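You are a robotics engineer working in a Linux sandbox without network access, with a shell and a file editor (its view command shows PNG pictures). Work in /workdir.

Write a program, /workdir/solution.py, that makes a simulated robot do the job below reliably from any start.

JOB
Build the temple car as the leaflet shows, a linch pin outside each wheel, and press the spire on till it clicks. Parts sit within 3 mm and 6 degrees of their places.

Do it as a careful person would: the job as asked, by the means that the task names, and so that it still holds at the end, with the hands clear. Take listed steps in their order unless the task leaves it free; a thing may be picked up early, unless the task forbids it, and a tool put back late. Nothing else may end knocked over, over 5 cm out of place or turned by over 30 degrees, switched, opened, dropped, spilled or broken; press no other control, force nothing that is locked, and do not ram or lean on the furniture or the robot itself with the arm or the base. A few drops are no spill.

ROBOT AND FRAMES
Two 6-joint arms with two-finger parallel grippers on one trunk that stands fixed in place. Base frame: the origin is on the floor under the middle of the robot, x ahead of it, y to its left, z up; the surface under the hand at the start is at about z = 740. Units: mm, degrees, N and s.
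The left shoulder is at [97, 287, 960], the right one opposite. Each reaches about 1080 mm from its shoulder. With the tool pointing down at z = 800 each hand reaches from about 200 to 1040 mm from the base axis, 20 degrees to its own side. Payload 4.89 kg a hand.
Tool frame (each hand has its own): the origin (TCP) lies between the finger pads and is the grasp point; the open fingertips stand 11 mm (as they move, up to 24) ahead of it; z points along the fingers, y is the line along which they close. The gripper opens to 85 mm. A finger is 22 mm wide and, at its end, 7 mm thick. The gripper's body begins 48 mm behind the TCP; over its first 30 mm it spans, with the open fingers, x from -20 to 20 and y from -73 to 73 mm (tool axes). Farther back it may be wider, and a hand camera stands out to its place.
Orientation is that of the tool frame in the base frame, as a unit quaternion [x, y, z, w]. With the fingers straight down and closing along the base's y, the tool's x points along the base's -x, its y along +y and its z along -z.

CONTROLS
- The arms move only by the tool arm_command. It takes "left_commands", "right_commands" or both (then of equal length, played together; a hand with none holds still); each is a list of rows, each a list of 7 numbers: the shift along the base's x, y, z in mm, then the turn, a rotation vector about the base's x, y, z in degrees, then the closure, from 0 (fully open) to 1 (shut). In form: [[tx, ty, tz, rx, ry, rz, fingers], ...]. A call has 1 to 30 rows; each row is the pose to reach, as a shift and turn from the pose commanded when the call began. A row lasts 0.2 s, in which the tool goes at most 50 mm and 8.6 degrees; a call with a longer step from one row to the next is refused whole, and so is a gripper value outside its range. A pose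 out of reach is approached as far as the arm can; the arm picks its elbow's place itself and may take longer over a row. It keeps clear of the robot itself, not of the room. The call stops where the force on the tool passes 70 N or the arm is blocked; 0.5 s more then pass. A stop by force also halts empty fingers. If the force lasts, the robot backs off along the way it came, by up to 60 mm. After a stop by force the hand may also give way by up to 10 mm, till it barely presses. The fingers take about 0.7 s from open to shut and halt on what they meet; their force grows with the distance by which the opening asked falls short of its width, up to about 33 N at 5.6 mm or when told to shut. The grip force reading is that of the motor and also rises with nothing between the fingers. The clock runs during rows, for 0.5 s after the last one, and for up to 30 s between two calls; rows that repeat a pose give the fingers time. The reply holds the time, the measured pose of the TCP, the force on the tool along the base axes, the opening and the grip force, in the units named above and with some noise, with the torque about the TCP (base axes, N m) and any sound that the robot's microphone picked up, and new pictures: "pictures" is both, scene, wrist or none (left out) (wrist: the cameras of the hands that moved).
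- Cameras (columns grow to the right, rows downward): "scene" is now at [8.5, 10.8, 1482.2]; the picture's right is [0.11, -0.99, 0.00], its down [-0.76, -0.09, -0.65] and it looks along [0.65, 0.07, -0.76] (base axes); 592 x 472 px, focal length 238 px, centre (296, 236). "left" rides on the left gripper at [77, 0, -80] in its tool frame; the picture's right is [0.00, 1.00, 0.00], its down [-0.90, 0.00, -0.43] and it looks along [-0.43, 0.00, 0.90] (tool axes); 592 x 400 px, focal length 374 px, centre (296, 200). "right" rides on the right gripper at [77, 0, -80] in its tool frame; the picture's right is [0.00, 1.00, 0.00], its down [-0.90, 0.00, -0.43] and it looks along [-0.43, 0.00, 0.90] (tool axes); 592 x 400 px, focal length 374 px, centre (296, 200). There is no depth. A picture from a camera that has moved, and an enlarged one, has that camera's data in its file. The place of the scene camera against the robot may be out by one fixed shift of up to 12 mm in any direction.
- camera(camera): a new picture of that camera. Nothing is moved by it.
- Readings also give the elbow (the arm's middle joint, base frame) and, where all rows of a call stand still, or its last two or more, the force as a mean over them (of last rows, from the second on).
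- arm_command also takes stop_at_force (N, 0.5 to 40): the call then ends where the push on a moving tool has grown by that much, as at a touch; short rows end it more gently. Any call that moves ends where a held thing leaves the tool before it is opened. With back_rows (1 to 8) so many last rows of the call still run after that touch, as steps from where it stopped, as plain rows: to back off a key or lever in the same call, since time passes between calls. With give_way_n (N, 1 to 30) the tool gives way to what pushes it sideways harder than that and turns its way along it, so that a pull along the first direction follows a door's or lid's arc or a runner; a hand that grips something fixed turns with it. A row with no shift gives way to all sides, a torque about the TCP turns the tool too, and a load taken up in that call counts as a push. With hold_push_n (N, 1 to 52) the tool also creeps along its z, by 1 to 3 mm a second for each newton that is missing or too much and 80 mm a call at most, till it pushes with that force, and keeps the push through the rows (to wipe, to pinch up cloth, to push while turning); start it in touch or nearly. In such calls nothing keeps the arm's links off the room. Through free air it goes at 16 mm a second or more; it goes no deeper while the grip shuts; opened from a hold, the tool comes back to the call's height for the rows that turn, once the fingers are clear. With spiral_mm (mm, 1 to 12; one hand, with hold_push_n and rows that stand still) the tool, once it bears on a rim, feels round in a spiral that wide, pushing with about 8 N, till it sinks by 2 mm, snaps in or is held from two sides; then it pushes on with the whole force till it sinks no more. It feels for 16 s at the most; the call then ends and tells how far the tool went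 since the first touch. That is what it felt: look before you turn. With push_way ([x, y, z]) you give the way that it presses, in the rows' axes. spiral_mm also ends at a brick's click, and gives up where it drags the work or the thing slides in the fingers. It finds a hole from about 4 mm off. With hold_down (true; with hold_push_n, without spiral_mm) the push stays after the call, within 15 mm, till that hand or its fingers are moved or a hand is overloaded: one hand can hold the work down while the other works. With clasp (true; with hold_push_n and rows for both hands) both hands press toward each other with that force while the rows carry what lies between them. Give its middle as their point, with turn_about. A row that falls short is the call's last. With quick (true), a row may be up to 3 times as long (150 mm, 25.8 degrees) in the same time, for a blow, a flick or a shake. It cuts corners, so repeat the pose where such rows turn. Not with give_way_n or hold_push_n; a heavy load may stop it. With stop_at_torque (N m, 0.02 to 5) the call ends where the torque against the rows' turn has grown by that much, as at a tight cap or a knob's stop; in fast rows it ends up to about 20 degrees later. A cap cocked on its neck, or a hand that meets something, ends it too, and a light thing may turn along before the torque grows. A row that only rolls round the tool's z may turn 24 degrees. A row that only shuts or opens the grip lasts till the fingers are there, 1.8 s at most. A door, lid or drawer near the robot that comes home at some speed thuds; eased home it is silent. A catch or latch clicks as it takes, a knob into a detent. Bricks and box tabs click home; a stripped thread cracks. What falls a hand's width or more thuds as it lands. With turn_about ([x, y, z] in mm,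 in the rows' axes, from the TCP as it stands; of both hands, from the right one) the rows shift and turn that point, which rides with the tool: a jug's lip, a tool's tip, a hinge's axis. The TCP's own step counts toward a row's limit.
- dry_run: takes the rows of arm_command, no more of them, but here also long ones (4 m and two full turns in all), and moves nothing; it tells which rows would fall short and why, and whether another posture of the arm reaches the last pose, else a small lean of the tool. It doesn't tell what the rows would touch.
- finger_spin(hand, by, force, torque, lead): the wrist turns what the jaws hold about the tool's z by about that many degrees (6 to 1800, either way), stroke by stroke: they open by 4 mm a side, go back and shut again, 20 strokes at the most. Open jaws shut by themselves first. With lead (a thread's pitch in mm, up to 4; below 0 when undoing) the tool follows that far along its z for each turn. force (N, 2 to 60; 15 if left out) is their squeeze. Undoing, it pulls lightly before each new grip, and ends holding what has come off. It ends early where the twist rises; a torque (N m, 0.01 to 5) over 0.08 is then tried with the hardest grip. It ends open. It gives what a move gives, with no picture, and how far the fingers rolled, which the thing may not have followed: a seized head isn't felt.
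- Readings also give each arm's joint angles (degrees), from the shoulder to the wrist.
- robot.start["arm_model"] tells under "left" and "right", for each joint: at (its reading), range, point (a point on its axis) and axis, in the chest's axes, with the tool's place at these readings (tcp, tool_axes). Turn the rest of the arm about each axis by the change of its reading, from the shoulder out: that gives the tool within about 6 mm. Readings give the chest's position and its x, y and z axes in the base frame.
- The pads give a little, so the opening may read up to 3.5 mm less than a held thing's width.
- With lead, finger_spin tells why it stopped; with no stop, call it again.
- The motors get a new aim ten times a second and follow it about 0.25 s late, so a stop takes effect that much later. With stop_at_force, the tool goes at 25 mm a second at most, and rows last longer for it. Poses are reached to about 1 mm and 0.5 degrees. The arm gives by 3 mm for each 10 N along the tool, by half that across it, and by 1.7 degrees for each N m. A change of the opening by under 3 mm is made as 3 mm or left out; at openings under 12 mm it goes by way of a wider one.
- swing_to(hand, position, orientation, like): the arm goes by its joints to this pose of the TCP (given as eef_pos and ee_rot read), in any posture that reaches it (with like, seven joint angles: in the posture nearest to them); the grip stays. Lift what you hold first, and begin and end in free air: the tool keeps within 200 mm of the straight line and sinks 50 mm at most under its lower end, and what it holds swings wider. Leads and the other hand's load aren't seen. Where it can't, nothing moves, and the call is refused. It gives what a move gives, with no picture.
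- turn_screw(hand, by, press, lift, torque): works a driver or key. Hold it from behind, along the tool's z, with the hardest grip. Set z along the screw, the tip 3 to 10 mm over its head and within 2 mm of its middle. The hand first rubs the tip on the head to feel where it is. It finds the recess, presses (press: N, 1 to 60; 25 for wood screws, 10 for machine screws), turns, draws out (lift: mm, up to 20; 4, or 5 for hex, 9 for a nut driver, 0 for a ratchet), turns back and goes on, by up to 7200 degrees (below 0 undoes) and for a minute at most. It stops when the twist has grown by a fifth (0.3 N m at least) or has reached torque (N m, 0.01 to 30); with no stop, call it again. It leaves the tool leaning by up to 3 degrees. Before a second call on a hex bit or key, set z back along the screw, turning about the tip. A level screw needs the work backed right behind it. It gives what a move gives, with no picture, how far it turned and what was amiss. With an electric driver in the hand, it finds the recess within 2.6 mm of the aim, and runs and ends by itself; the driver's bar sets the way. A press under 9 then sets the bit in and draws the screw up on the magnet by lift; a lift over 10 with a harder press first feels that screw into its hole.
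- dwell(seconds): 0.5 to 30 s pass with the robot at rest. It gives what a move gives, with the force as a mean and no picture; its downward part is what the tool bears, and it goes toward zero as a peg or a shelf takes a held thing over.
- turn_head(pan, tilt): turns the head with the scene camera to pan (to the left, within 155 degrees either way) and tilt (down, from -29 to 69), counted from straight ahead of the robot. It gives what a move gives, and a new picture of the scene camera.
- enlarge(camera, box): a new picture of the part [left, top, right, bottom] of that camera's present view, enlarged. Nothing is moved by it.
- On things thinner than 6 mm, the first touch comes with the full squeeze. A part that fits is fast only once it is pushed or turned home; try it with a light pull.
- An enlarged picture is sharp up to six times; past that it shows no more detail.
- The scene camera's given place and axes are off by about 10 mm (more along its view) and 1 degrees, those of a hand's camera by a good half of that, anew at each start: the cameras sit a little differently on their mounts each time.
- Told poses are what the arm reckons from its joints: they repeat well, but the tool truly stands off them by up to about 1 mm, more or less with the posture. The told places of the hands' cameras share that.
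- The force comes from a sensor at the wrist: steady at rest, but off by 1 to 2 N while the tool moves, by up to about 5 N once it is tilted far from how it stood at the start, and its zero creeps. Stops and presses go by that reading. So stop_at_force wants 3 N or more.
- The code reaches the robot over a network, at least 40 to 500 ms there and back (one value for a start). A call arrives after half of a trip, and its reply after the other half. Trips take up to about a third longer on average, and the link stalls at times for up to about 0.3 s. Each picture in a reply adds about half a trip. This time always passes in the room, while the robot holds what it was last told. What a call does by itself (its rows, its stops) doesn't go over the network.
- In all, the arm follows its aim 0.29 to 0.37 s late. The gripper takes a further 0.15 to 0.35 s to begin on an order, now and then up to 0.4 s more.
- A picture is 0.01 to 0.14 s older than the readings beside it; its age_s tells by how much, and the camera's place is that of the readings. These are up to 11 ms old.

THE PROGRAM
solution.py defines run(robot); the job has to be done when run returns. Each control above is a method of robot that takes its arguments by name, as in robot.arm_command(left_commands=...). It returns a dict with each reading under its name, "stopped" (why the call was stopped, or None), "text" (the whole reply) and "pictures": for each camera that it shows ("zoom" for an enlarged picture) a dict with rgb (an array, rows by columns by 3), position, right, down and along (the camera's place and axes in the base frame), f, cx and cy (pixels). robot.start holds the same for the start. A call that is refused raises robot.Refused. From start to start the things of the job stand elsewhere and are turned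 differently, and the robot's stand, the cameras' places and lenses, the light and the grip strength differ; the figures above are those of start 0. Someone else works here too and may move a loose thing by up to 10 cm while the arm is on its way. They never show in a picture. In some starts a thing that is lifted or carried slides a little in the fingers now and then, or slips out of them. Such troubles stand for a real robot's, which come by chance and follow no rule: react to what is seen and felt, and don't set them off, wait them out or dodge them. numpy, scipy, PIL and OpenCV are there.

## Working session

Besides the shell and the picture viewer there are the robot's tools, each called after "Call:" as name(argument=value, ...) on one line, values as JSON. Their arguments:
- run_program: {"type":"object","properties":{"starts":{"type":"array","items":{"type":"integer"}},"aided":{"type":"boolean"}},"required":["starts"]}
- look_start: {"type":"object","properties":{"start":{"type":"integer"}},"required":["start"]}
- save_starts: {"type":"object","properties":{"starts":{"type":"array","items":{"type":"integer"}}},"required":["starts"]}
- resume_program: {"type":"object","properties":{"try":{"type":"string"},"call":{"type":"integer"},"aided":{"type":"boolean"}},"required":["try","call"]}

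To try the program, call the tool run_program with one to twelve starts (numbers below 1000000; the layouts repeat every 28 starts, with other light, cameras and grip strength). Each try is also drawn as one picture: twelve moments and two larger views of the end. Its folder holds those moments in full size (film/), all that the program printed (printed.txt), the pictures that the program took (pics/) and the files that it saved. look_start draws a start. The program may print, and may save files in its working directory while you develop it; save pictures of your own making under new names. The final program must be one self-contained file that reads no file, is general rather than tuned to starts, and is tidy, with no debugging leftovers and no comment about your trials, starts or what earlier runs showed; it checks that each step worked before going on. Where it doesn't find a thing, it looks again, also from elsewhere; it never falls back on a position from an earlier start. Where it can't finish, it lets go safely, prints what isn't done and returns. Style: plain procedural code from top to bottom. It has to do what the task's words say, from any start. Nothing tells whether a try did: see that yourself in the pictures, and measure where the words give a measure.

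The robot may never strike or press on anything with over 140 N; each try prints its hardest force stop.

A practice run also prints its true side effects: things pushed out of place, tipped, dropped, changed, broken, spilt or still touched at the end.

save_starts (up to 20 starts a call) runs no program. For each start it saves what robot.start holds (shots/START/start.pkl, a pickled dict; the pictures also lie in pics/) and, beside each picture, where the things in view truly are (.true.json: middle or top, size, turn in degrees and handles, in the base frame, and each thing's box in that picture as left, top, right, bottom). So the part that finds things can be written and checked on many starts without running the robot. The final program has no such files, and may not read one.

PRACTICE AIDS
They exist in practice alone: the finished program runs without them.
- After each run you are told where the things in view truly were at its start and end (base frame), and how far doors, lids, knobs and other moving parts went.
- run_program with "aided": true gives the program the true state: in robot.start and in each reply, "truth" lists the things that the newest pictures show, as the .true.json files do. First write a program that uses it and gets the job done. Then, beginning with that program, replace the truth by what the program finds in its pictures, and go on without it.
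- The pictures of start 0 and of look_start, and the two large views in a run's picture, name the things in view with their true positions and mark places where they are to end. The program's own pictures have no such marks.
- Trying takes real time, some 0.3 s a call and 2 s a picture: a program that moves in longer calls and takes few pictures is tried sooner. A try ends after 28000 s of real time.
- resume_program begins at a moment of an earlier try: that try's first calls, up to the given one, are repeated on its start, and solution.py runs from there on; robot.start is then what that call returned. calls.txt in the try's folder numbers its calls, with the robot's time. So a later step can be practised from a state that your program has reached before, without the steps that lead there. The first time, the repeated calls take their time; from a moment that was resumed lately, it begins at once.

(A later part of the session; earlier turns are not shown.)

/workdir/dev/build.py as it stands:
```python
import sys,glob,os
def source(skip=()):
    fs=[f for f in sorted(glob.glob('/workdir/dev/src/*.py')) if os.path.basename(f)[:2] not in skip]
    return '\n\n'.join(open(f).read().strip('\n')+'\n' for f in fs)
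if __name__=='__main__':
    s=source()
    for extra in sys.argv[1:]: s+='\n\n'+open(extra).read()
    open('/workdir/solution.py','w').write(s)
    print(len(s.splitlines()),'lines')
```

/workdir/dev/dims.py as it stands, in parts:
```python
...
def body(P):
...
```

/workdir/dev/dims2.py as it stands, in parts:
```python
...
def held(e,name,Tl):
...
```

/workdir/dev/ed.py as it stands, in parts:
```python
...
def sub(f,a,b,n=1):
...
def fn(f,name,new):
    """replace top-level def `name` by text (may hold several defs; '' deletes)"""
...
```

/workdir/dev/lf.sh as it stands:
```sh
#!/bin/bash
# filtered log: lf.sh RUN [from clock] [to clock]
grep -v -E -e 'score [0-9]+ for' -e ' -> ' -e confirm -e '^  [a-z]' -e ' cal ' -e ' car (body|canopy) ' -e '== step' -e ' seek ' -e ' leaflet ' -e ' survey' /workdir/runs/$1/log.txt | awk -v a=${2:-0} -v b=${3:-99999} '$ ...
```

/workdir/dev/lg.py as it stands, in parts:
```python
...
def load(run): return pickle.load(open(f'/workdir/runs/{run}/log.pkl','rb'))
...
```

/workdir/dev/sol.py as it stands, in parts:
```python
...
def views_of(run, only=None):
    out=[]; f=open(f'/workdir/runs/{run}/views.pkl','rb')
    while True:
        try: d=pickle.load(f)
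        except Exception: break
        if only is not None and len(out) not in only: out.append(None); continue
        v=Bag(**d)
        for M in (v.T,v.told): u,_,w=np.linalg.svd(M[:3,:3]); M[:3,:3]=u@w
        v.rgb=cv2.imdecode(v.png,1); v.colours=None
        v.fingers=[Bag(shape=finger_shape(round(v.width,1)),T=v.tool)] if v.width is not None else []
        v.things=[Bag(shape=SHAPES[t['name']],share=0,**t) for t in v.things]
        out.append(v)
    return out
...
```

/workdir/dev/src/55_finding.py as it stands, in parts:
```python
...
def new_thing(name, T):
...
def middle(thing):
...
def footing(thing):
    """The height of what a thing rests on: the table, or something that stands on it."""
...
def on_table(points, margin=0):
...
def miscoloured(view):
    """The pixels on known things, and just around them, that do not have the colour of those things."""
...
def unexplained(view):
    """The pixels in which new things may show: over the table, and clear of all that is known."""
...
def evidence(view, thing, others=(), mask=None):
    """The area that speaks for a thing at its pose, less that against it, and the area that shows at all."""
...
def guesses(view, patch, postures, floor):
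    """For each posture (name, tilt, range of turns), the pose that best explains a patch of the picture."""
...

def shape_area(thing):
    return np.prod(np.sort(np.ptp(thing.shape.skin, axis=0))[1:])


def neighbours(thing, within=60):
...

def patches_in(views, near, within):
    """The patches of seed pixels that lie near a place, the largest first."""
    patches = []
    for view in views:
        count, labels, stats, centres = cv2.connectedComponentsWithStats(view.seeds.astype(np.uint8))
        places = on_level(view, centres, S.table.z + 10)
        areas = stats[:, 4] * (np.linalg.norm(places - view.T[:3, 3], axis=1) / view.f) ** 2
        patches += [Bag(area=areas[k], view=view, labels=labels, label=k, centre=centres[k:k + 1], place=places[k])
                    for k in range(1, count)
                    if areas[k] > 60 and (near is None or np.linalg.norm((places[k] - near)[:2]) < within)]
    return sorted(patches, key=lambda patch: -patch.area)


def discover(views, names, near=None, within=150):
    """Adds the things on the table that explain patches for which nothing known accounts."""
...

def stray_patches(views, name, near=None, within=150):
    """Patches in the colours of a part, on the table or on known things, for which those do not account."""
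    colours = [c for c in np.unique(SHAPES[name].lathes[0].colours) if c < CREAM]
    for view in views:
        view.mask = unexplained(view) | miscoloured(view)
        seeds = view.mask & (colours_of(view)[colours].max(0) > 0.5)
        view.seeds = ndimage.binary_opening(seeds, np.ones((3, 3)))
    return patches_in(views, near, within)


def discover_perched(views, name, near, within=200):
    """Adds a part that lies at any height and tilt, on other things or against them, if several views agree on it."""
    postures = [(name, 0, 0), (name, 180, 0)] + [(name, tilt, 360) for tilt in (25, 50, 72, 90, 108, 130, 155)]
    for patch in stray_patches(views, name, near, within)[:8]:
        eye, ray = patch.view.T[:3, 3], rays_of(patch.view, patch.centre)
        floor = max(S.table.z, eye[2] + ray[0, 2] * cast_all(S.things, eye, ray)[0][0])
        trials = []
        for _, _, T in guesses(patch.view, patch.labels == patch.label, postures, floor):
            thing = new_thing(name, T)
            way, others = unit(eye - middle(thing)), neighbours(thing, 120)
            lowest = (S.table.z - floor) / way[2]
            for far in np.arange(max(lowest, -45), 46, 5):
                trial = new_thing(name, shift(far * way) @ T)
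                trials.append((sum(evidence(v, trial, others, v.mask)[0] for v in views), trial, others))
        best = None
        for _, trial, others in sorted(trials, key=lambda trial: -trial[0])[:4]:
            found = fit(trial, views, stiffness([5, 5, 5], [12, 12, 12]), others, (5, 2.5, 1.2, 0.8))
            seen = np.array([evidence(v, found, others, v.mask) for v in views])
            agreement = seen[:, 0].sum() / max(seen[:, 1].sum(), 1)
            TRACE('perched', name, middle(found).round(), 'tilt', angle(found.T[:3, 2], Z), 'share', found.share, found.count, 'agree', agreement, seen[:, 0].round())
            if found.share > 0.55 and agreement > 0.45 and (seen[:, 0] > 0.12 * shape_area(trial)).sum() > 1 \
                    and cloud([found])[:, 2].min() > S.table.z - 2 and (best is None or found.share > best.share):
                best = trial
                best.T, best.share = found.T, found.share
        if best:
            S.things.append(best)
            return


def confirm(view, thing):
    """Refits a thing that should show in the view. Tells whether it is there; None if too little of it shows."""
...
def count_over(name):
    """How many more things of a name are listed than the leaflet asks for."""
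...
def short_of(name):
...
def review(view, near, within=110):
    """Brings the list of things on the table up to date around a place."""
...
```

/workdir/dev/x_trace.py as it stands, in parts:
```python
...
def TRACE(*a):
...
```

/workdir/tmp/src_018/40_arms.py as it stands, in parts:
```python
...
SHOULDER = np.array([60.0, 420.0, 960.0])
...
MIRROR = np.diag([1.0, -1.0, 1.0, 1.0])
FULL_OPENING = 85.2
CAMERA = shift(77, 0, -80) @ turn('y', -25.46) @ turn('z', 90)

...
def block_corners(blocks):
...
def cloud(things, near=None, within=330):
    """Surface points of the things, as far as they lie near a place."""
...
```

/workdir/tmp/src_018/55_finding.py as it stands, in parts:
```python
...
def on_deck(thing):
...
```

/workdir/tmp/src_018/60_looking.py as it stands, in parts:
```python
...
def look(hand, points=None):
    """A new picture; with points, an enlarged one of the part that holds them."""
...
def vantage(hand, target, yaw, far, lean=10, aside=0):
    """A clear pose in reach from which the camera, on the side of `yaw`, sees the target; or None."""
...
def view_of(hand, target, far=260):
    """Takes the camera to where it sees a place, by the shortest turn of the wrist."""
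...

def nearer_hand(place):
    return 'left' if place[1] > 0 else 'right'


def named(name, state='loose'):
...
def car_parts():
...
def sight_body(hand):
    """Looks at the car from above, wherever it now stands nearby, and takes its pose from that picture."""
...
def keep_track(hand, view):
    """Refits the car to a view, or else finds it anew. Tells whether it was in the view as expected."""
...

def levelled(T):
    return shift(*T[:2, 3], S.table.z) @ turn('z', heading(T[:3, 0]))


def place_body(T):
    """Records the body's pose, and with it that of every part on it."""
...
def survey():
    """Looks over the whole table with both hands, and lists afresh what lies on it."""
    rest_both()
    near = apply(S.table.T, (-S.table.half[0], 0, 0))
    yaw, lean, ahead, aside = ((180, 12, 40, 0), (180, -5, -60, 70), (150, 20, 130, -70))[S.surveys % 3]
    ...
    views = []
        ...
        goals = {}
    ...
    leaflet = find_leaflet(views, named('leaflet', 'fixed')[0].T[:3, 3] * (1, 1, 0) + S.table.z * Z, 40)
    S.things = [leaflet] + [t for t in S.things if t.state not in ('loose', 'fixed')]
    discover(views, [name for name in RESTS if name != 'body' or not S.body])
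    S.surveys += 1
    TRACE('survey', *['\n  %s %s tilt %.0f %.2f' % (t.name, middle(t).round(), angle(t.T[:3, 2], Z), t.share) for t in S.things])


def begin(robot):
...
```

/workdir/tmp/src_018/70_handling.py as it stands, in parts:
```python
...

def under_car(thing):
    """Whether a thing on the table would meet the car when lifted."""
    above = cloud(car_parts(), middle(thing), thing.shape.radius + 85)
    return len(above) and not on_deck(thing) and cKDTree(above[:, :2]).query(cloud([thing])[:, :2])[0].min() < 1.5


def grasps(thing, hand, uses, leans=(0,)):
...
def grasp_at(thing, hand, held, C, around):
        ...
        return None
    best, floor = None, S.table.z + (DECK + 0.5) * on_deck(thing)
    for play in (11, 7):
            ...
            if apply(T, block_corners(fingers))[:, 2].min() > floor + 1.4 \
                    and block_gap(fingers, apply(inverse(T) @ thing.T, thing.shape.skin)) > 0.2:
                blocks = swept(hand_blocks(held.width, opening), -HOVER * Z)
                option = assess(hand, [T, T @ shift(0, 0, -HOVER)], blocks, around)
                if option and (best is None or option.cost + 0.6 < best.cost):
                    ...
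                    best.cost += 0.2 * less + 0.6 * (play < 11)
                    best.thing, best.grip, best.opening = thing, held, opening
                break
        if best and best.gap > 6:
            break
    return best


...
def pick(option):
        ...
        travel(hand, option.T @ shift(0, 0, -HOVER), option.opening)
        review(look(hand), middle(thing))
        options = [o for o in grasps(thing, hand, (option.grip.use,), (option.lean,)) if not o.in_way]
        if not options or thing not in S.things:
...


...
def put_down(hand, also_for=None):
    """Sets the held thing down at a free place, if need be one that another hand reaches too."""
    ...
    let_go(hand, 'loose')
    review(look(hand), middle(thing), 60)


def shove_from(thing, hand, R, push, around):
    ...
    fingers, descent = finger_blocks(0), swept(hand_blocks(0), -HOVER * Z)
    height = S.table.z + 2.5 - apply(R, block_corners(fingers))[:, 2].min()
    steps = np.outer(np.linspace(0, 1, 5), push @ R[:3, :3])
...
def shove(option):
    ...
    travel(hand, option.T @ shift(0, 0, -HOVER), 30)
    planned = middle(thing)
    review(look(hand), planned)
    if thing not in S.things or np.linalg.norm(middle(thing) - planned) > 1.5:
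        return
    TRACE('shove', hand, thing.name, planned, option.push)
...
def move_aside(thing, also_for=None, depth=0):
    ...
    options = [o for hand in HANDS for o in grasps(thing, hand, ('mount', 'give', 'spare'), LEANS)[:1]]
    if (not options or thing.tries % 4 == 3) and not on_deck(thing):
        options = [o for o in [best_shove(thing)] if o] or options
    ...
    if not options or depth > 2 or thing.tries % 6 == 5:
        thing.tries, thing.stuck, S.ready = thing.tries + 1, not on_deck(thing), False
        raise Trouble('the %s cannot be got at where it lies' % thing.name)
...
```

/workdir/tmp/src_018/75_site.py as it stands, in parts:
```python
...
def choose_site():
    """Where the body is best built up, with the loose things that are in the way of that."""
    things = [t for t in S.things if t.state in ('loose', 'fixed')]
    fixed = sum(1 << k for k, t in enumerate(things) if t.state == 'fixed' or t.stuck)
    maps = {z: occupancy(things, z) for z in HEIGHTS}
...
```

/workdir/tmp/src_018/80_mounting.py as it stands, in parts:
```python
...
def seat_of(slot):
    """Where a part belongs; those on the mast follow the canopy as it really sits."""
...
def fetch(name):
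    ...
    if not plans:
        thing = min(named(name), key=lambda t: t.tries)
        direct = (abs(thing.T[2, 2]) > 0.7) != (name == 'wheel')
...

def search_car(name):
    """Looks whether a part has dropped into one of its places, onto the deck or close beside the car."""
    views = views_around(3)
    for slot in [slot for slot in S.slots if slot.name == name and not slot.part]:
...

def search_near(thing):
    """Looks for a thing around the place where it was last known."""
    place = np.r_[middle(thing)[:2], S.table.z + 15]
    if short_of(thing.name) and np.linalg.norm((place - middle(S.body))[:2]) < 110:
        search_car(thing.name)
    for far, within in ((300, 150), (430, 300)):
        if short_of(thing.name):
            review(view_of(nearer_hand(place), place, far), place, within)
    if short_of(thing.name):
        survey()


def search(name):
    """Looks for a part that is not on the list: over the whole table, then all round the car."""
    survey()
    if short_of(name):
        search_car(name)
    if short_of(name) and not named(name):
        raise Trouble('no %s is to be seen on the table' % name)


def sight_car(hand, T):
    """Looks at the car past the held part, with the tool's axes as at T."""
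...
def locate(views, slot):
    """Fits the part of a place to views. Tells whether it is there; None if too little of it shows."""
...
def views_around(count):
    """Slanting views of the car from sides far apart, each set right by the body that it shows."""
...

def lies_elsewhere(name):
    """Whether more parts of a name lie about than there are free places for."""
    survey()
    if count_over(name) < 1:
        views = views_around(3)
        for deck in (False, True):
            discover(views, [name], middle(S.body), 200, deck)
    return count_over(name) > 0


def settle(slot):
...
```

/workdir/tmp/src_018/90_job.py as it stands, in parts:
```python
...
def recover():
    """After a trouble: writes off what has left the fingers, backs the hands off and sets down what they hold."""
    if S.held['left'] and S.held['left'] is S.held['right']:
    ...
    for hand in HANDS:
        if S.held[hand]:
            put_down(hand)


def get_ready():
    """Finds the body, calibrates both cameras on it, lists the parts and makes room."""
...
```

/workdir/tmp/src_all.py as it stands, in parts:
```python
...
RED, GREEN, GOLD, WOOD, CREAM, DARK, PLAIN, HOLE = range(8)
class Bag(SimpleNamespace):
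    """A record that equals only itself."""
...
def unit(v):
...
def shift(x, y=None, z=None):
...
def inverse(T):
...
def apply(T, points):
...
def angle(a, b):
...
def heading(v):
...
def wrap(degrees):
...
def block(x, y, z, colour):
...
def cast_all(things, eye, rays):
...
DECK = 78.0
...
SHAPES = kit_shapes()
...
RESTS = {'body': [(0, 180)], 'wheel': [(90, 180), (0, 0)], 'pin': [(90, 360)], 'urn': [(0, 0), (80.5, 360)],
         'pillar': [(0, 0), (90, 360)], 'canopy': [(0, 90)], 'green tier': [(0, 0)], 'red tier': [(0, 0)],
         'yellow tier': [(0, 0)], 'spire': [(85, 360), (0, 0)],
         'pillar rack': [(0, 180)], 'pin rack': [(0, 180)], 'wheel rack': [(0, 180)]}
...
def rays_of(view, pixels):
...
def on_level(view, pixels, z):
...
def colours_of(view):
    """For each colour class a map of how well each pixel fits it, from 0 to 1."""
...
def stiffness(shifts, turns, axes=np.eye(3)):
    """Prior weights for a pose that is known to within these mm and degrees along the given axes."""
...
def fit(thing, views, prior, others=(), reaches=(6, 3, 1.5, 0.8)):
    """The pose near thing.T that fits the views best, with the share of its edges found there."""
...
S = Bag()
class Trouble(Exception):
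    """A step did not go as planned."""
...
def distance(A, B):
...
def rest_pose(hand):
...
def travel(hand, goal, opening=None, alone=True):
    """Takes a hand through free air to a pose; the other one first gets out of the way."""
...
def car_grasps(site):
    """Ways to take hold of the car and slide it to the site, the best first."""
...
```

View /workdir/tmp/v.png

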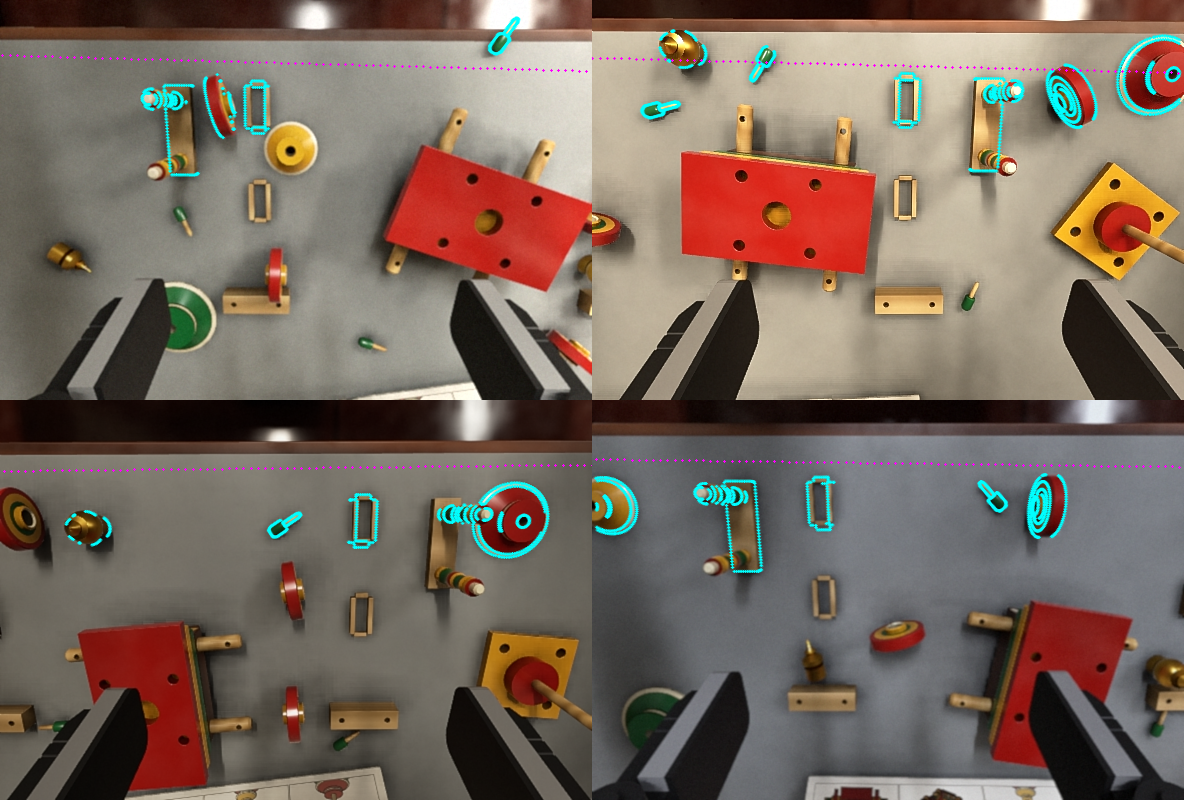

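```bash
cd /workdir/dev; cat > /tmp/a.py <<'E'
from ed import *
F='55_finding.py'
fn(F,'patches_in','''def patches_in(views, near, within, least=60):
    """The patches of seed pixels that lie in reach and near a place, the largest first."""
    patches = []
    for view in views:
        count, labels, stats, centres = cv2.connectedComponentsWithStats(view.seeds.astype(np.uint8))
        places = on_level(view, centres, S.table.z + 10)
        areas = stats[:, 4] * (np.linalg.norm(places - view.T[:3, 3], axis=1) / view.f) ** 2
        wanted = (areas > least) & (np.hypot(places[:, 0] - SHOULDER[0], np.abs(places[:, 1]) - SHOULDER[1]) < REACH)
        if near is not None:
            wanted &= np.hypot(*(places - near).T[:2]) < within
        patches += [Bag(area=areas[k], view=view, labels=labels, label=k, centre=centres[k:k + 1])
                    for k in range(1, count) if wanted[k]]
    return sorted(patches, key=lambda patch: -patch.area)
''')
sub('40_arms.py','FULL_OPENING = 85.2\n','REACH, FULL_OPENING = 1080.0, 85.2\n')
fn(F,'stray_patches','''def stray_patches(views, name, near=None, within=150):
    """Patches in the colours of a part for which no known thing accounts, each with the place that it lies over."""
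    colours = [c for c in np.unique(SHAPES[name].lathes[0].colours) if c < WOOD] + [GOLD] * (name == 'canopy')
    for view in views:
        view.mask = unexplained(view) | miscoloured(view)
        seeds = view.mask & (colours_of(view)[colours].max(0) > 0.5)
        view.seeds = ndimage.binary_opening(seeds, np.ones((2, 2)))
    patches = [p for p in patches_in(views, near, within, 15) if p.area < 2 * shape_area(SHAPES[name])]
    for patch in patches:
        eye, ray = patch.view.T[:3, 3], rays_of(patch.view, patch.centre)
        patch.place = eye + ray[0] * min(cast_all(S.things, eye, ray)[0][0], (S.table.z - eye[2]) / ray[0, 2])
    return patches


def suspects(views, name, near=None, within=150):
    """The places at which the views show most of a part's colours for no known reason."""
    patches, places = stray_patches(views, name, near, within), []
    for patch in patches:
        patch.weight = sum(p.area ** 0.5 for p in patches if np.linalg.norm(p.place - patch.place) < 25)
    for patch in sorted(patches, key=lambda patch: -patch.weight):
        if on_table(patch.place, -35) and all(np.linalg.norm(patch.place - place) > 45 for place in places):
            places.append(patch.place)
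    return places
''')
fn(F,'discover_perched','''def discover_perched(views, name, near):
    """Adds a part that lies at any height and tilt, on other things or against them, if several views agree on it."""
    postures = [(name, 0, 0), (name, 180, 0)] + [(name, tilt, 360) for tilt in (25, 50, 72, 90, 108, 130, 155)]
    trials, best = [], None
    for patch in stray_patches(views, name, near, 120)[:4]:
        for _, _, T in guesses(patch.view, patch.labels == patch.label, postures, patch.place[2]):
            way = unit(patch.view.T[:3, 3] - apply(T, SHAPES[name].centre))
            row = [new_thing(name, shift(far * way) @ T)
                   for far in np.arange(max(-45, (S.table.z - patch.place[2]) / way[2]), 46, 4)]
            others = neighbours(row[len(row) // 2], 120)
            scores = [sum(evidence(view, trial, others, view.mask)[0] for view in views) for trial in row]
            trials.append((max(scores), row[np.argmax(scores)], others))
    for _, trial, others in sorted(trials, key=lambda trial: -trial[0])[:6]:
        found = fit(trial, views, stiffness([5, 5, 5], [12, 12, 12]), others, (5, 2.5, 1.2, 0.8))
        for_it, shown = np.array([evidence(view, found, others, view.mask) for view in views]).T
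        trial.T, trial.share = found.T, found.share
        TRACE('perched', name, middle(found).round(), 'tilt', angle(found.T[:3, 2], Z), 'share', found.share, found.count, 'for', for_it.round(), 'of', shown.round())
        agreed = for_it.sum() > 0.45 * shown.sum() and (for_it > 0.08 * shape_area(trial.shape)).sum() > 1
        if agreed and trial.share > (best.share if best else 0.55) and cloud([trial])[:, 2].min() > S.table.z - 2:
            best = trial
    S.things += [best] * (best is not None)
''')
fn(F,'shape_area','''def shape_area(shape):
    return np.prod(np.sort(np.ptp(shape.skin, axis=0))[1:])
''')
sub(F,'shape_area(thing)','shape_area(thing.shape)',0)

F='60_looking.py'
sub(F,'''def nearer_hand(place):''','''def go_around(target, far):
    """Takes a camera to three sides of a place that are far apart, and yields the hand at each."""
    used = []
    for _ in range(3):
        spots = [(min([abs(wrap(yaw - u)) for u in used] + [150]) - abs(lean + 15) + 10 * (yaw % 90 > 0)
                  - 40 * (distance(S.aim[hand], rest_pose(hand)) < 10), yaw, hand, lean)
                 for yaw in range(0, 360, 45) for hand in HANDS for lean in (-15, 0)]
        for _, yaw, hand, lean in sorted(spots, reverse=True):
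            T = vantage(hand, target, heading(S.body.T[:3, 0]) + yaw, far, lean)
            if T is not None:
                used.append(yaw)
                travel(hand, T, FULL_OPENING)
                yield hand
                break


def nearer_hand(place):''')
sub(F,'''def levelled(T):''','''def car_is_off(view):
    """Whether a view shows that the car is not where it is recorded."""
    others = [t for t in S.things if t is not S.body]
    found = fit(S.body, [view], stiffness([1, 1, 0.15], [0.03, 0.03, 1]), others, (3, 1.5, 0.8))
    if found.count > 40:
        return found.share < 0.18
    view.seeds = unexplained(view) & (colours_of(view)[RED] > 0.5)
    return bool(patches_in([view], middle(S.body), 250, 2500))


def look_below(hand, place, within=110):
    """Brings the records up to date, the car's too, around a place under the hand."""
    view, here, opening = look(hand), S.aim[hand], S.opening[hand]
    if car_is_off(view):
        TRACE('car is off')
        sight_body(hand)
        travel(hand, here, opening)
    review(view, place, within)


def levelled(T):''')
sub(F,'''    S.things = [leaflet] + [t for t in S.things if t.state not in ('loose', 'fixed')]
    discover(views, [name for name in RESTS if name != 'body' or not S.body])
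''','''    old = [t for t in S.things if t.state in ('loose', 'fixed') and t.name != 'leaflet']
    S.things = [leaflet] + [t for t in S.things if t.state not in ('loose', 'fixed')]
    discover(views, [name for name in RESTS if name != 'body' or not S.body])
    for thing in old:
        apart = all(np.linalg.norm(middle(t) - middle(thing)) > 15 for t in S.things)
        if apart and thing.state == 'loose' and short_of(thing.name) and any(confirm(view, thing) for view in views):
            S.things.append(thing)
''')
sub(F,'''t.share) for t in S.things])
''','''t.share) for t in S.things])
    return views
''')

F='70_handling.py'
fn(F,'under_car','''def under_car(thing):
    """Whether a thing would meet the car when lifted."""
    car = cloud(car_parts(), middle(thing), thing.shape.radius + 85)
    above = car[car[:, 2] > middle(thing)[2], :2]
    return len(above) and cKDTree(above).query(cloud([thing])[:, :2])[0].min() < 1.5 * (footing(thing) == S.table.z)
''')
sub(F,'''    return len(above) and cKDTree(above).query(cloud([thing])[:, :2])[0].min() < 1.5 * (footing(thing) == S.table.z)
''','''    return footing(thing) == S.table.z and len(above) and cKDTree(above).query(cloud([thing])[:, :2])[0].min() < 1.5
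''')
sub(F,'''    car = cloud(car_parts(), middle(thing), thing.shape.radius + 85)
    above = car[car[:, 2] > middle(thing)[2], :2]
''','''    above = cloud(car_parts(), middle(thing), thing.shape.radius + 85)[:, :2]
''')
sub(F,'"""Whether a thing would meet','"""Whether a thing on the table would meet')
sub(F,"best, floor = None, S.table.z + (DECK + 0.5) * on_deck(thing)","best, floor = None, footing(thing)")
sub(F,'''                    best.thing, best.grip, best.opening = thing, held, opening
                break
''','''                    best.thing, best.grip, best.opening = thing, held, opening
                if option or floor == S.table.z:
                    break
''')
sub(F,"        review(look(hand), middle(thing))\n        options","        look_below(hand, middle(thing))\n        options")
sub(F,"    review(look(hand), middle(thing), 60)","    look_below(hand, middle(thing), 60)")
sub(F,"height = S.table.z + 2.5 - apply","height = footing(thing) + 2.5 - apply")
sub(F,'''    planned = middle(thing)
    review(look(hand), planned)
    if thing not in S.things or np.linalg.norm(middle(thing) - planned) > 1.5:
''','''    planned, car = middle(thing), S.body.T
    look_below(hand, planned)
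    if thing not in S.things or np.linalg.norm(middle(thing) - planned) > 1.5 or distance(S.body.T, car) > 1.5:
''')
sub(F,'''@ thing.T
    review(look(hand), middle(thing))
''','''@ thing.T
    look_below(hand, middle(thing))
''')
sub(F,"    if (not options or thing.tries % 4 == 3) and not on_deck(thing):","    if not options or thing.tries % 4 == 3:")
sub(F,"thing.tries + 1, not on_deck(thing), False","thing.tries + 1, footing(thing) == S.table.z, False")
sub('75_site.py',"    things = [t for t in S.things if t.state in ('loose', 'fixed')]\n","    things = [t for t in S.things if t.state in ('loose', 'fixed')][:60]\n")

F='80_mounting.py'
sub(F,"thing = min(named(name), key=lambda t: t.tries)","thing = min(named(name), key=lambda t: (t.tries, middle(t)[0]))")
fn(F,'search_car','''def follow_up(views, name, near=None, within=150):
    """Looks closely, from three sides, where the views show stray colours of a part, till one is found."""
    count, half = len(S.things), SHAPES[name].radius + 30
    for place in suspects(views, name, near, within)[:3]:
        TRACE('suspect', name, place.round())
        box = place + block_corners(block((-half, half), (-half, half), (0, half), PLAIN)[None])
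        close = [look(hand, box) for hand in go_around(place + 15 * Z, 260)]
        discover(close, [name], place, 60)
        if len(S.things) == count:
            discover_perched(close, name, place)
        if len(S.things) > count:
            return


def search_car(name):
    """Looks whether a part has dropped into one of its places, onto the car or close beside it."""
    views = views_of_car()
    for slot in [slot for slot in S.slots if slot.name == name and not slot.part]:
        slot.part = new_thing(name, seat_of(slot))
        if short_of(name) and locate(views, slot):
            slot.part.state, slot.felt = 'mounted', False
            S.things.append(slot.part)
        else:
            slot.part = None
    if short_of(name):
        discover(views, [name], middle(S.body), 200)
    if short_of(name):
        follow_up(views, name, middle(S.body), 200)
''')
fn(F,'search_near','''def search_near(thing):
    """Looks for a thing around the place where it was last known."""
    name, place, views = thing.name, np.r_[middle(thing)[:2], S.table.z + 15], []
    for far, within in ((300, 150), (430, 300)):
        if short_of(name):
            views.append(view_of(nearer_hand(place), place, far))
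            review(views[-1], place, within)
    if short_of(name) and np.linalg.norm((place - middle(S.body))[:2]) < 150:
        search_car(name)
    if short_of(name):
        follow_up(views, name, place, 200)
    if short_of(name):
        search(name)
''')
fn(F,'search','''def search(name):
    """Looks for a part that is not on the list: over the whole table, then all round the car."""
    views = survey()
    if short_of(name):
        follow_up(views, name)
    if short_of(name):
        search_car(name)
    if short_of(name) and not named(name):
        raise Trouble('no %s is to be seen on the table' % name)
''')
fn(F,'views_around','''def views_of_car():
    """Slanting views of the car from sides far apart, each set right by the body that it shows."""
    top, views = max(middle(t)[2] for t in car_parts()), []
    for hand in go_around(np.r_[S.body.T[:2, 3], (S.table.z + top) / 2], 230 + 0.7 * (top - S.table.z)):
        view, before = look(hand), S.body.T
        if keep_track(hand, view):
            if views and distance(S.body.T, before) < 4:
                view.T = before @ inverse(S.body.T) @ view.T
                place_body(before)
            views.append(view)
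    return views
''')
fn(F,'lies_elsewhere','''def lies_elsewhere(name):
    """Whether more parts of a name lie about than there are free places for."""
    survey()
    if count_over(name) < 1:
        views = views_of_car()
        discover(views, [name], middle(S.body), 200)
        if count_over(name) < 1:
            follow_up(views, name, middle(S.body), 200)
    return count_over(name) > 0
''')
sub(F,'views_around(3)','views_of_car()')
sub('90_job.py','''        if S.held[hand]:
            put_down(hand)
''','''        if S.held[hand]:
            put_down(hand)
    if all(S.calibrated.values()):
        sight_body(min(HANDS, key=lambda hand: distance(S.aim[hand], S.body.T)))
''')
sub('90_job.py','backs the hands off and sets down what they hold."""','backs off, sets down the rest, and checks the car."""')
E
python3 - < /tmp/a.py; grep -n "on_deck\|over_deck\|views_around" src/*.py *.py
cat > mkresume.py <<'E'
"""mkresume.py RUN VIEW [lost-name x y]: writes x_resume.py, which restores the planner state of a logged view"""
import sys, pickle, base64
from sol import *
run, k = sys.argv[1], int(sys.argv[2])
ds=[]; f=open(f'/workdir/runs/{run}/views.pkl','rb')
for _ in range(k+1): d=pickle.load(f); d['png']=None; ds.append(d)
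last={d['hand']:d for d in ds}
st=dict(table={a:np.asarray(b).tolist() for a,b in d['table'].items()}, things=[{a:(b.tolist() if hasattr(b,'tolist') else b) for a,b in t.items()} for t in d['things']],
        fix={h:(inverse(last[h]['told'])@last[h]['T']).tolist() for h in HANDS}, balance={h:last[h]['balance'].tolist() for h in HANDS})
open('x_resume.py','w').write('_ST = '+repr(st)+'''
_begin = begin
def begin(robot):
    robot.start = dict(robot.start); robot.start['pictures'] = {h: robot.camera(camera=h)['pictures'][h] for h in HANDS}
    _begin(robot)
    S.table = Bag(**{a: np.array(b) if isinstance(b, list) else b for a, b in _ST['table'].items()})
    for d in _ST['things']:
        t = new_thing(d['name'], np.array(d['T'])); t.state = d['state']; t.share = 0.8
        if t.state == 'held':
            S.lost.append(t); continue
        S.things.append(t)
        if t.state == 'mounted':
            t.seat = np.array(d['seat']); s = min((s for s in S.slots if s.name == t.name), key=lambda s: distance(s.seat, t.seat)); s.part, s.seen, s.felt = t, True, True
    S.body = named('body', 'base')[0]; S.ready, S.surveys = True, 1; S.inspected = {'pin'} if S.slots[4].part or S.slots[6].part else set()
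    for h in HANDS: S.fix[h], S.balance[h], S.calibrated[h] = np.array(_ST['fix'][h]), np.array(_ST['balance'][h], np.float32), True
_steps = [0]; _next = next_step
def next_step():
    _steps[0] += 1
    return _steps[0] > STEPS or _next()
'''.replace('STEPS', sys.argv[3] if len(sys.argv)>3 else '999'))
E
python3 mkresume.py 018_start41 80 5; python3 build.py x_trace.py x_run.py x_resume.py
```

```text
2721 lines
```

Call:
resume_program(try="018_start41", call=224, aided=true)

```text
start 41: the program ran to its end; ended at 767 s after 81 calls; force stops 0; side effects: none; picture: runs/019_start41/film.png
truly, at the start (base frame, mm): car body middle [619.0, -16.0, 779.0], turned -92.0 degrees; car wheel middle [636.0, 177.0, 768.0], turned 167.0 degrees; linch pin middle [569.0, 431.0, 746.0], turned 120.0 degrees; car pillar middle [480.0, 280.0, 787.0], turned -90.0 degrees; car wheel middle [531.0, 157.0, 768.0], turned -100.0 degrees; linch pin middle [497.0, -20.0, 746.0], turned -158.0 degrees; car pillar middle [540.0, 280.0, 787.0], turned -90.0 degrees; car wheel middle [559.0, -344.0, 768.0], turned 106.0 degrees; linch pin middle [486.0, -96.0, 746.0], turned -28.0 degrees; car pillar middle [480.0, -280.0, 787.0], turned -90.0 degrees; car wheel middle [615.0, -469.0, 768.0], turned 61.0 degrees; linch pin middle [795.0, -402.0, 746.0], turned -31.0 degrees; car pillar middle [540.0, -280.0, 787.0], turned -90.0 degrees; little brass urn middle [664.0, 339.0, 765.0], turned -141.0 degrees; car canopy middle [838.0, 360.0, 795.0], turned 92.0 degrees; green roof tier middle [679.0, -328.0, 752.0], turned 152.0 degrees
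truly, at the end (base frame, mm): car body middle [619.0, -16.0, 779.0], turned -92.0 degrees; car wheel middle [575.0, 42.0, 771.0], turned 88.0 degrees; linch pin middle [570.0, -91.0, 777.0], turned 74.0 degrees; car pillar middle [480.0, 280.0, 787.0], turned -90.0 degrees; car wheel middle [667.0, 39.0, 771.0], turned -92.0 degrees; car pillar middle [540.0, 280.0, 787.0], turned -90.0 degrees; car wheel middle [571.0, -71.0, 771.0], turned 88.0 degrees; linch pin middle [576.0, 62.0, 777.0], turned -1.0 degrees; car pillar middle [491.0, -359.0, 785.0], turned -89.0 degrees; car wheel middle [663.0, -74.0, 771.0], turned 88.0 degrees; linch pin middle [662.0, -94.0, 777.0], turned -84.0 degrees; car pillar middle [540.0, -280.0, 787.0], turned -90.0 degrees; little brass urn middle [619.0, -17.0, 831.0], turned -173.0 degrees; car canopy middle [838.0, 360.0, 795.0], turned 92.0 degrees; green roof tier middle [679.0, -328.0, 752.0], turned 152.0 degrees; red roof tier middle [485.0, 417.0, 752.0], turned -21.0 degrees
Not done: pillar not mounted; pillar not mounted; pillar not mounted; pillar not mounted; canopy not mounted; green tier not mounted; red tier not mounted; yellow tier not mounted; spire not mounted; spire not clicked
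```

```bash
cd /workdir/dev; W=170 ./lf.sh 019_start41 | head -50
```

```text
 574.5 c6 v1 suspect pin [ 502. -279. 752.]
 592.2 c13 v4 perched pin [ 503. -280. 770.] tilt 179.47 share 0.71 265 for [76. 66. 62.] of [103. 99. 108.]
 592.2 c13 v4 perched pin [ 503. -280. 769.] tilt 179.47 share 0.69 263 for [77. 66. 58.] of [ 99. 100. 108.]
 592.2 c13 v4 perched pin [ 498. -284. 755.] tilt 32.55 share 0.42 140 for [64. 62. 50.] of [88. 90. 78.]
 592.2 c13 v4 perched pin [ 498. -285. 758.] tilt 91.4 share 0.32 198 for [68. 60. 44.] of [92. 88. 80.]
 592.2 c13 v4 perched pin [ 497. -273. 759.] tilt 79.51 share 0.33 191 for [55. 55. 69.] of [ 83. 85. 121.]
 592.2 c13 v4 perched pin [ 511. -280. 768.] tilt 109.3 share 0.28 213 for [45. 61. 34.] of [85. 82. 74.]
 592.2 c13 v4 move aside pin [ 503. -280. 770.] 2
 592.2 c13 v4 move aside pillar [ 480. -279. 787.] 2
 610.2 c16 v5 pick left pillar [ 479.2 -279.8 787.3] mount gap 20.28 open 26.8 yaw 90.0 slant 0.0
 619.6 c20 v6 load left left pillar share 0.79 206 moved [-0.36 0.01 0.2 ] [-0.14 0.32 0.01] w 15.6
 619.6 c20 v6 put down pillar [ 490.11 -359.75 740.27]
 622.6 c22 v7 load left left pillar share 0.82 202 moved [ 0.1 -0. -0.17] [ 0.02 -0.05 -0. ] w 15.6
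 631.3 c27 v8 move aside pin [ 502. -280. 770.] 2
 642.9 c30 v9 pick right pin [ 505.7 -278.2 769.5] spare gap 7.5 open 15.8 yaw -160.07 slant 0.53
 652.5 c34 v10 put down pin [ 759.97 -115.18 761.42]
 678.2 c44 v13 pick right pin [ 758. -105. 746.2] give gap 16.77 open 15.8 yaw 86.04 slant 0.0
 688.0 c48 v14 load right right pin share 0.95 61 moved [-0.18 -0.04 0.85] [-0. -0.22 -0.17] w 4.4
 688.0 c48 v14 meeting right [635. 129. 816.] [-0.3 0.64 0.71] [-0.91 -0.42 0. ]
 693.5 c50 v15 load right right pin share 0.79 61 moved [ 0.04 0.04 -0.09] [ 0. 0.13 -0.11] w 4.4
 706.9 c57 v17 load left left pin share 0.89 54 moved [ 0.12 -0.06 1.08] [ 0.04 0.57 -0. ] w 11.6
 718.6 c60 v18 mount left pin 5 gap 3.11 yaw 87.84
 728.2 c63 v19 insert pin (0, 0) out -0.2 at [ 0.11 -0.02] F [ 0.4 0.3 -0.8]
 732.3 c66 v20 seated pin 5 share 0.88 n 34 score 1.75 at [-0.02 -0.08 -1.26] tilt 0.8
 736.8 c68 v21 pick left urn [663.4 338.7 765.8] mount gap 40.0 open 42.5 yaw 105.0 slant 0.0
 746.0 c72 v22 load left left urn share 0.72 88 moved [ 0.53 -0.03 -0.13] [ 0.32 0.15 -0.01] w 31.6
 750.4 c74 v23 mount left urn 8 gap 4.7 yaw 72.91
 753.7 c76 v24 load left left urn share 0.47 90 moved [-0.09 0.05 -0.08] [ 0.1 -0.03 -0. ] w 31.6
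 757.7 c77 v24 insert urn (0, 0) out 0.65 at [-0.13 -0.23] F [ 0.2 -0.9 3. ]
 761.9 c80 v25 seated urn 8 share 0.81 n 42 score 1.57 at [-1.01 0.64 -1.09] tilt 0.5
 766.8 c81 v25 end 870.05
```

```bash
cd /workdir/dev; cat x_drop.py; cat fake.py; cat t20.py | head -20; ls -la ../tmp/dumps
```

```text
# dev only: lets go of carried things at random, to test the recoveries
import random
_P, _MAX = 0.22, 6
_D = {'left': None, 'right': None, 'n': 0}
_close_on = close_on
def close_on(hand, thing, hold, width):
    _close_on(hand, thing, hold, width)
    _D[hand] = random.uniform(25, 330) if random.random() < _P and _D['n'] < _MAX else None
_getattr = _Counted.__getattr__
def _ga(self, name):
    call = _getattr(self, name)
    if name != 'arm_command': return call
    def cmd(**k):
        hands = [h for h in HANDS if h + '_commands' in k]
        h = hands[0]
        if len(hands) == 1 and S.held[h] and _D[h] is not None and S.held[other(h)] is None and 'stop_at_force' not in k:
            rows = k[h + '_commands']; last = np.zeros(3)
            for i, r in enumerate(rows):
                _D[h] -= np.linalg.norm(np.array(r[:3]) - last); last = np.array(r[:3])
                if _D[h] < 0:
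                    _D[h] = None; _D['n'] += 1
                    c = max(0, 1 - (width_of(h) + 16) / FULL_OPENING)
                    tail = (rows[i:] + rows[-1:] * 3)[:3]
                    call(**{h + '_commands': (rows[:i] + [r[:6] + [c] for r in tail])[:30]})
                    r = call(**{h + '_commands': [[0] * 6 + [c]] * 2}); r = call(**{h + '_commands': [[0] * 6 + [1]]})
                    TRACE('FORCED DROP', S.held[h].name, np.round(r[h + '_eef_pos']), 'from car', round(np.linalg.norm((r[h + '_eef_pos'] - S.body.T[:3, 3])[:2])))
                    r['stopped'] = 'forced drop'
                    return r
        return call(**k)
    return cmd
_Counted.__getattr__ = _ga
"""planner-only run: python3 fake.py RUN [drops] [seed] [m]  (map = things after the first survey of that run; m mirrors it)"""
import sys,time,traceback,os,pickle,build
G={}; exec(compile(build.source(),'/workdir/tmp/src_all.py','exec'),G); open('/workdir/tmp/src_all.py','w').write(build.source())
globals().update({k:v for k,v in G.items() if not k.startswith('__')})
np.set_printoptions(precision=1,suppress=True,linewidth=200)
def getmap(run):
    p=f'/workdir/tmp/{run}.map2'
    if not os.path.exists(p):
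        f=open(f'/workdir/runs/{run}/views.pkl','rb'); was=False
        while True:
            d=pickle.load(f); s='survey' in d['caller']
            if was and not s: break
            was=was or s
        pickle.dump((d['table'],[(t['name'],t['T'],t['state']) for t in d['things']]),open(p,'wb'))
    return pickle.load(open(p,'rb'))
class Fake:
    class Refused(Exception): pass
    def __init__(s,drops,rng):
        s.T={h:rest_pose(h) for h in HANDS}; s.w={h:85.2 for h in HANDS}; s.block={h:0 for h in HANDS}; s.t=0; s.calls=0; s.rng=rng; s.drops=drops; s.hidden=[]; s.heard=''
        pic=dict(rgb=np.zeros((400,592,3),np.uint8),position=[0,0,0],right=X,down=Y,along=Z,f=374,cx=296,cy=200)
        s.start=dict(s.read(),pictures={h:pic for h in HANDS})
    def read(s):
        r={'clock':s.t,'stopped':None}
        for h in HANDS: r.update({h+'_eef_pos':s.T[h][:3,3].copy(),h+'_ee_rot':Rotation.from_matrix(s.T[h][:3,:3]).as_quat(),h+'_grip_width':s.w[h],h+'_ft_force':[0,0,0]})
        return r
    def arm_command(s,**k):
        s.calls+=1; stop=None
        for h in HANDS:
            rows=k.get(h+'_commands')
            if not rows: continue
            assert len(rows)<=30; T0=s.T[h]; prev=T0; s.t+=0.2*len(rows)+0.7
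            for r in rows:
                T=rotation(np.radians(r[3:6]))@pose(T0[:3,:3]); T[:3,3]=T0[:3,3]+r[:3]
                if distance(T,prev)>50 or turned(T,prev)>8.6: raise s.Refused('step %.0f %.1f'%(distance(T,prev),turned(T,prev)))
                if not reaches(h,T,-6): G['TRACE']('UNREACHABLE',h,T[:3,3])
                if 'stop_at_force' in k: s.t+=max(0,distance(T,prev)/25-0.2)
                prev=T; t=S.held[h]
                if t and t is not S.held[other(h)] and distance(T,T0)>20 and s.rng.random()<s.drops:
                    t.T=T@t.hold; s.drop(t); s.block[h]=0; stop='the held thing left the tool'; break
            s.T[h]=prev; want=85.2*(1-rows[-1][6])
            if want>s.block[h]: s.block[h]=0
            s.w[h]=max(want,s.block[h])
        r=s.read(); r['stopped']=stop
        if 'hold_push_n' in k: r['heard']='snap'
        if sys._getframe(3).f_code.co_name=='press_spire' and 'stop_at_force' in k: r['stopped']='touch'
        return r
    def drop(s,t):
        rests=RESTS[t.name]+[u for u in UPSETS.get(t.name,[]) if 'tier' not in t.name]
        for k in range(999):
            tilt=rests[s.rng.integers(len(rests))][0]; p=middle(t)+s.rng.normal(size=3)*(15+k)
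            deck=(np.abs(apply(inverse(S.body.T),p)[:2])<(35,70)).all() and t.name!='canopy'
            n=G['new_thing'](t.name,resting(t.name,tilt,s.rng.uniform(0,360),p,S.table.z+DECK*deck))
            rest=[o for o in S.things+s.hidden if o is not t and o.state!='held' and not(deck and o is S.body)]
            pts=cloud([n]); pts=np.r_[pts,pts-4*Z]
            if on_table(p,40) and cKDTree(cloud(rest)).query(pts)[0].min()>2.5 and (deck or np.abs(apply(inverse(S.body.T),cloud([n]))[:,:2]/(47,63)).max(1).min()>1): break
        G['TRACE']('DROP',t.name,tilt,middle(n),'deck'*int(deck)); s.hidden.append(n)
def simulate(run,drops=0,seed=0,mirror=False):
    tb,th=getmap(run); S.table=Bag(**tb); R=Fake(drops,np.random.default_rng(seed)); log=open(f'/workdir/tmp/fake_{run}_{seed}.log','w'); notes=[]
    def TR(*a):
        print('%6.0f'%R.t,*a,file=log,flush=True)
        if a[0] in ('TROUBLE','DROP','shove','move aside','UNREACHABLE','slid'): notes.append(a[0]+':'+str(a[1] if a[0]!='shove' else a[2])[:50]+(' %s %s'%(a[2],a[4]) if a[0]=='DROP' else ''))
    M=MIRROR if mirror else np.eye(4); b0=G0['begin']
    def begin(robot):
        b0(robot); S.table=Bag(**tb); S.table.T=M@S.table.T@M
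        for n,T,st in th: t=G['new_thing'](n,M@T@M); t.state=st; S.things.append(t)
        S.body=named('body','base')[0]; S.calibrated={h:True for h in HANDS}; S.surveys=1
    def reveal(*a,**k): S.things+=R.hidden; R.hidden.clear()
    def locate(views,slot):
        if slot.part not in S.things: return False
        slot.seen=True; slot.part.T=seat_of(slot); slot.part.seat=inverse(S.body.T)@slot.part.T; return True
    def set_fingers(hand,o):
        f=sys._getframe(1)
        if o==0: R.block[hand]={'close_on':f.f_locals.get('width',0)-1,'slide_body':getattr(f.f_locals.get('held'),'width',0)-1}.get(f.f_code.co_name,0)
        G0['set_fingers'](hand,o)
    def shove(o):
        G0['shove'](o); t=o.thing
        if t.name=='pin' and t.T[2,2]<-0.9: t.T=resting('pin',90,heading(-o.push),middle(t),S.table.z)
    def dump(tag,*a):
        k=len(os.listdir('/workdir/tmp/dumps')); d={k:v for k,v in vars(S).items() if k!='robot'}
        import copy; G['Bag'].__module__='__main__'
        pickle.dump((d,a),open(f'/workdir/tmp/dumps/{k}.pkl','wb')); TR('dump',tag,k)
    def route(hand,goal):
        try: return G0['route'](hand,goal)
        except Trouble: dump('route',hand,goal); raise
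    def move_aside(thing,*a):
        try: return G0['move_aside'](thing,*a)
        except Trouble as e:
            if 'got at' in str(e) and thing.tries==1: dump('aside',thing)
            raise
    G.update(route=route,move_aside=move_aside,TRACE=TR,begin=begin,look=lambda *a:Bag(T=np.eye(4)),review=reveal,survey=reveal,discover=reveal,locate=locate,refit_car=lambda *v:True,set_fingers=set_fingers,shove=shove,
             check_load=lambda h,e=None:require_hold(h) or True,sight_body=lambda h:view_of(h,middle(S.body),300),print=lambda *a:a[0].startswith('Setback') or notes.append(' '.join(map(str,a))[:90]))
    t0=time.time()
    try: G['run'](R)
    except Exception: traceback.print_exc()
    import itertools
    print(run,seed,'m'*mirror,'%.0fs robot %d calls %.0fs cpu |'%(R.t,R.calls,time.time()-t0),'; '.join(k+('*%d'%n if n>1 else '') for k,g in itertools.groupby(notes) for n in [len(list(g))])[-900:],flush=True)
G0=dict(G)
if __name__=='__main__':
    a=sys.argv
    for run in a[1].split(','): simulate(run,float(a[2]) if len(a)>2 else 0,int(a[3]) if len(a)>3 else 0,len(a)>4)
from sol import *
import sys
np.set_printoptions(precision=1,suppress=True,linewidth=200)
for k in sys.argv[1:]:
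    d,(hand,goal)=pickle.load(open(f'/workdir/tmp/dumps/{k}.pkl','rb')); vars(S).update(d)
    start,blocks,points=S.aim[hand],blocks_of(hand),thinned(surroundings(hand),5)
    print(k,hand,'held',{h:S.held[h] and S.held[h].name for h in HANDS},'open',S.opening[hand],width_of(hand))
    for n,T in (('start',start),('goal',goal),('other',S.aim[other(hand)])):
        h=hand if n!='other' else other(hand)
        print(' ',n,T[:3,3],'z',T[:3,2],'x',T[:3,0],'J',solve_arm(h,T).joints,'room %.1f'%room(hand,T,blocks,points) if n!='other' else '')
    for n,T in (('start',start),('goal',goal)):
        print(' ',n,'up',[(round(block_gap(blocks,apply(inverse(P),points))),round(arm_gap(hand,P,points)),bool(reaches(hand,P,-4))) for z in (0,10,20,40,80,160,240) for P in [shift(0,0,z)@T]])
total 10104
drwxr-xr-x 2 agent agent    4096 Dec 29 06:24 .
drwxr-xr-x 5 agent agent    4096 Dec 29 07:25 ..
-rw-r--r-- 1 agent agent 2582071 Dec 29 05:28 0.pkl
-rw-r--r-- 1 agent agent 2583942 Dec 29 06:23 1.pkl
-rw-r--r-- 1 agent agent 2583649 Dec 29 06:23 2.pkl
-rw-r--r-- 1 agent agent 2584507 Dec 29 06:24 3.pkl
```

```bash
cd /workdir/dev; sed -i 's/review=reveal,survey=reveal,/review=reveal,survey=reveal,follow_up=reveal,car_is_off=lambda v:False,/' fake.py; cat > /tmp/a.py <<'E'
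from sol import *
import sol
np.set_printoptions(precision=0,suppress=True,linewidth=200)
d,(thing,)=pickle.load(open('/workdir/tmp/dumps/2.pkl','rb')); vars(S).update(d)
print(S.body.T[:3,3],heading(S.body.T[:3,0]),'pin local',apply(inverse(S.body.T),middle(thing)),thing.stuck,[s.part is not None for s in S.slots[:8]])
print([(t.name,apply(inverse(S.body.T),middle(t))[:2]) for t in S.things if t.state in('fixed','loose') and np.linalg.norm(middle(t)-middle(S.body))<260])
car=cloud(car_parts()); print('gap to car',cKDTree(car).query(cloud([thing]))[0].min(), under_car(thing))
for x,y in ((40,0),(-40,0),(0,40),(0,-40),(-80,0),(80,0)):
    T=S.body.T@shift(x,y,0); print(x,y,len(car_grasps(T)))
E
export OMP_NUM_THREADS=1; python3 - < /tmp/a.py
```

```text
[661. -85. 740.] 77.63965803937097 pin local [-68. -14.  18.] True [True, True, True, True, False, True, False, False]
[('pin rack', array([-196., -134.])), ('pin rack', array([203., -48.])), ('wheel rack', array([-216.,  -17.])), ('wheel rack', array([152., 161.])), ('wheel rack', array([173.,  65.])), ('wheel rack', array([-237.,   79.])), ('spire', array([-203.,   12.])), ('urn', array([-188.,   93.])), ('pin', array([-68., -14.])), ('pin', array([ -67., -132.]))]
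gap to car 4.600896595171468 True
40 0 16
-40 0 20
0 40 16
0 -40 16
-80 0 20
80 0 16
```

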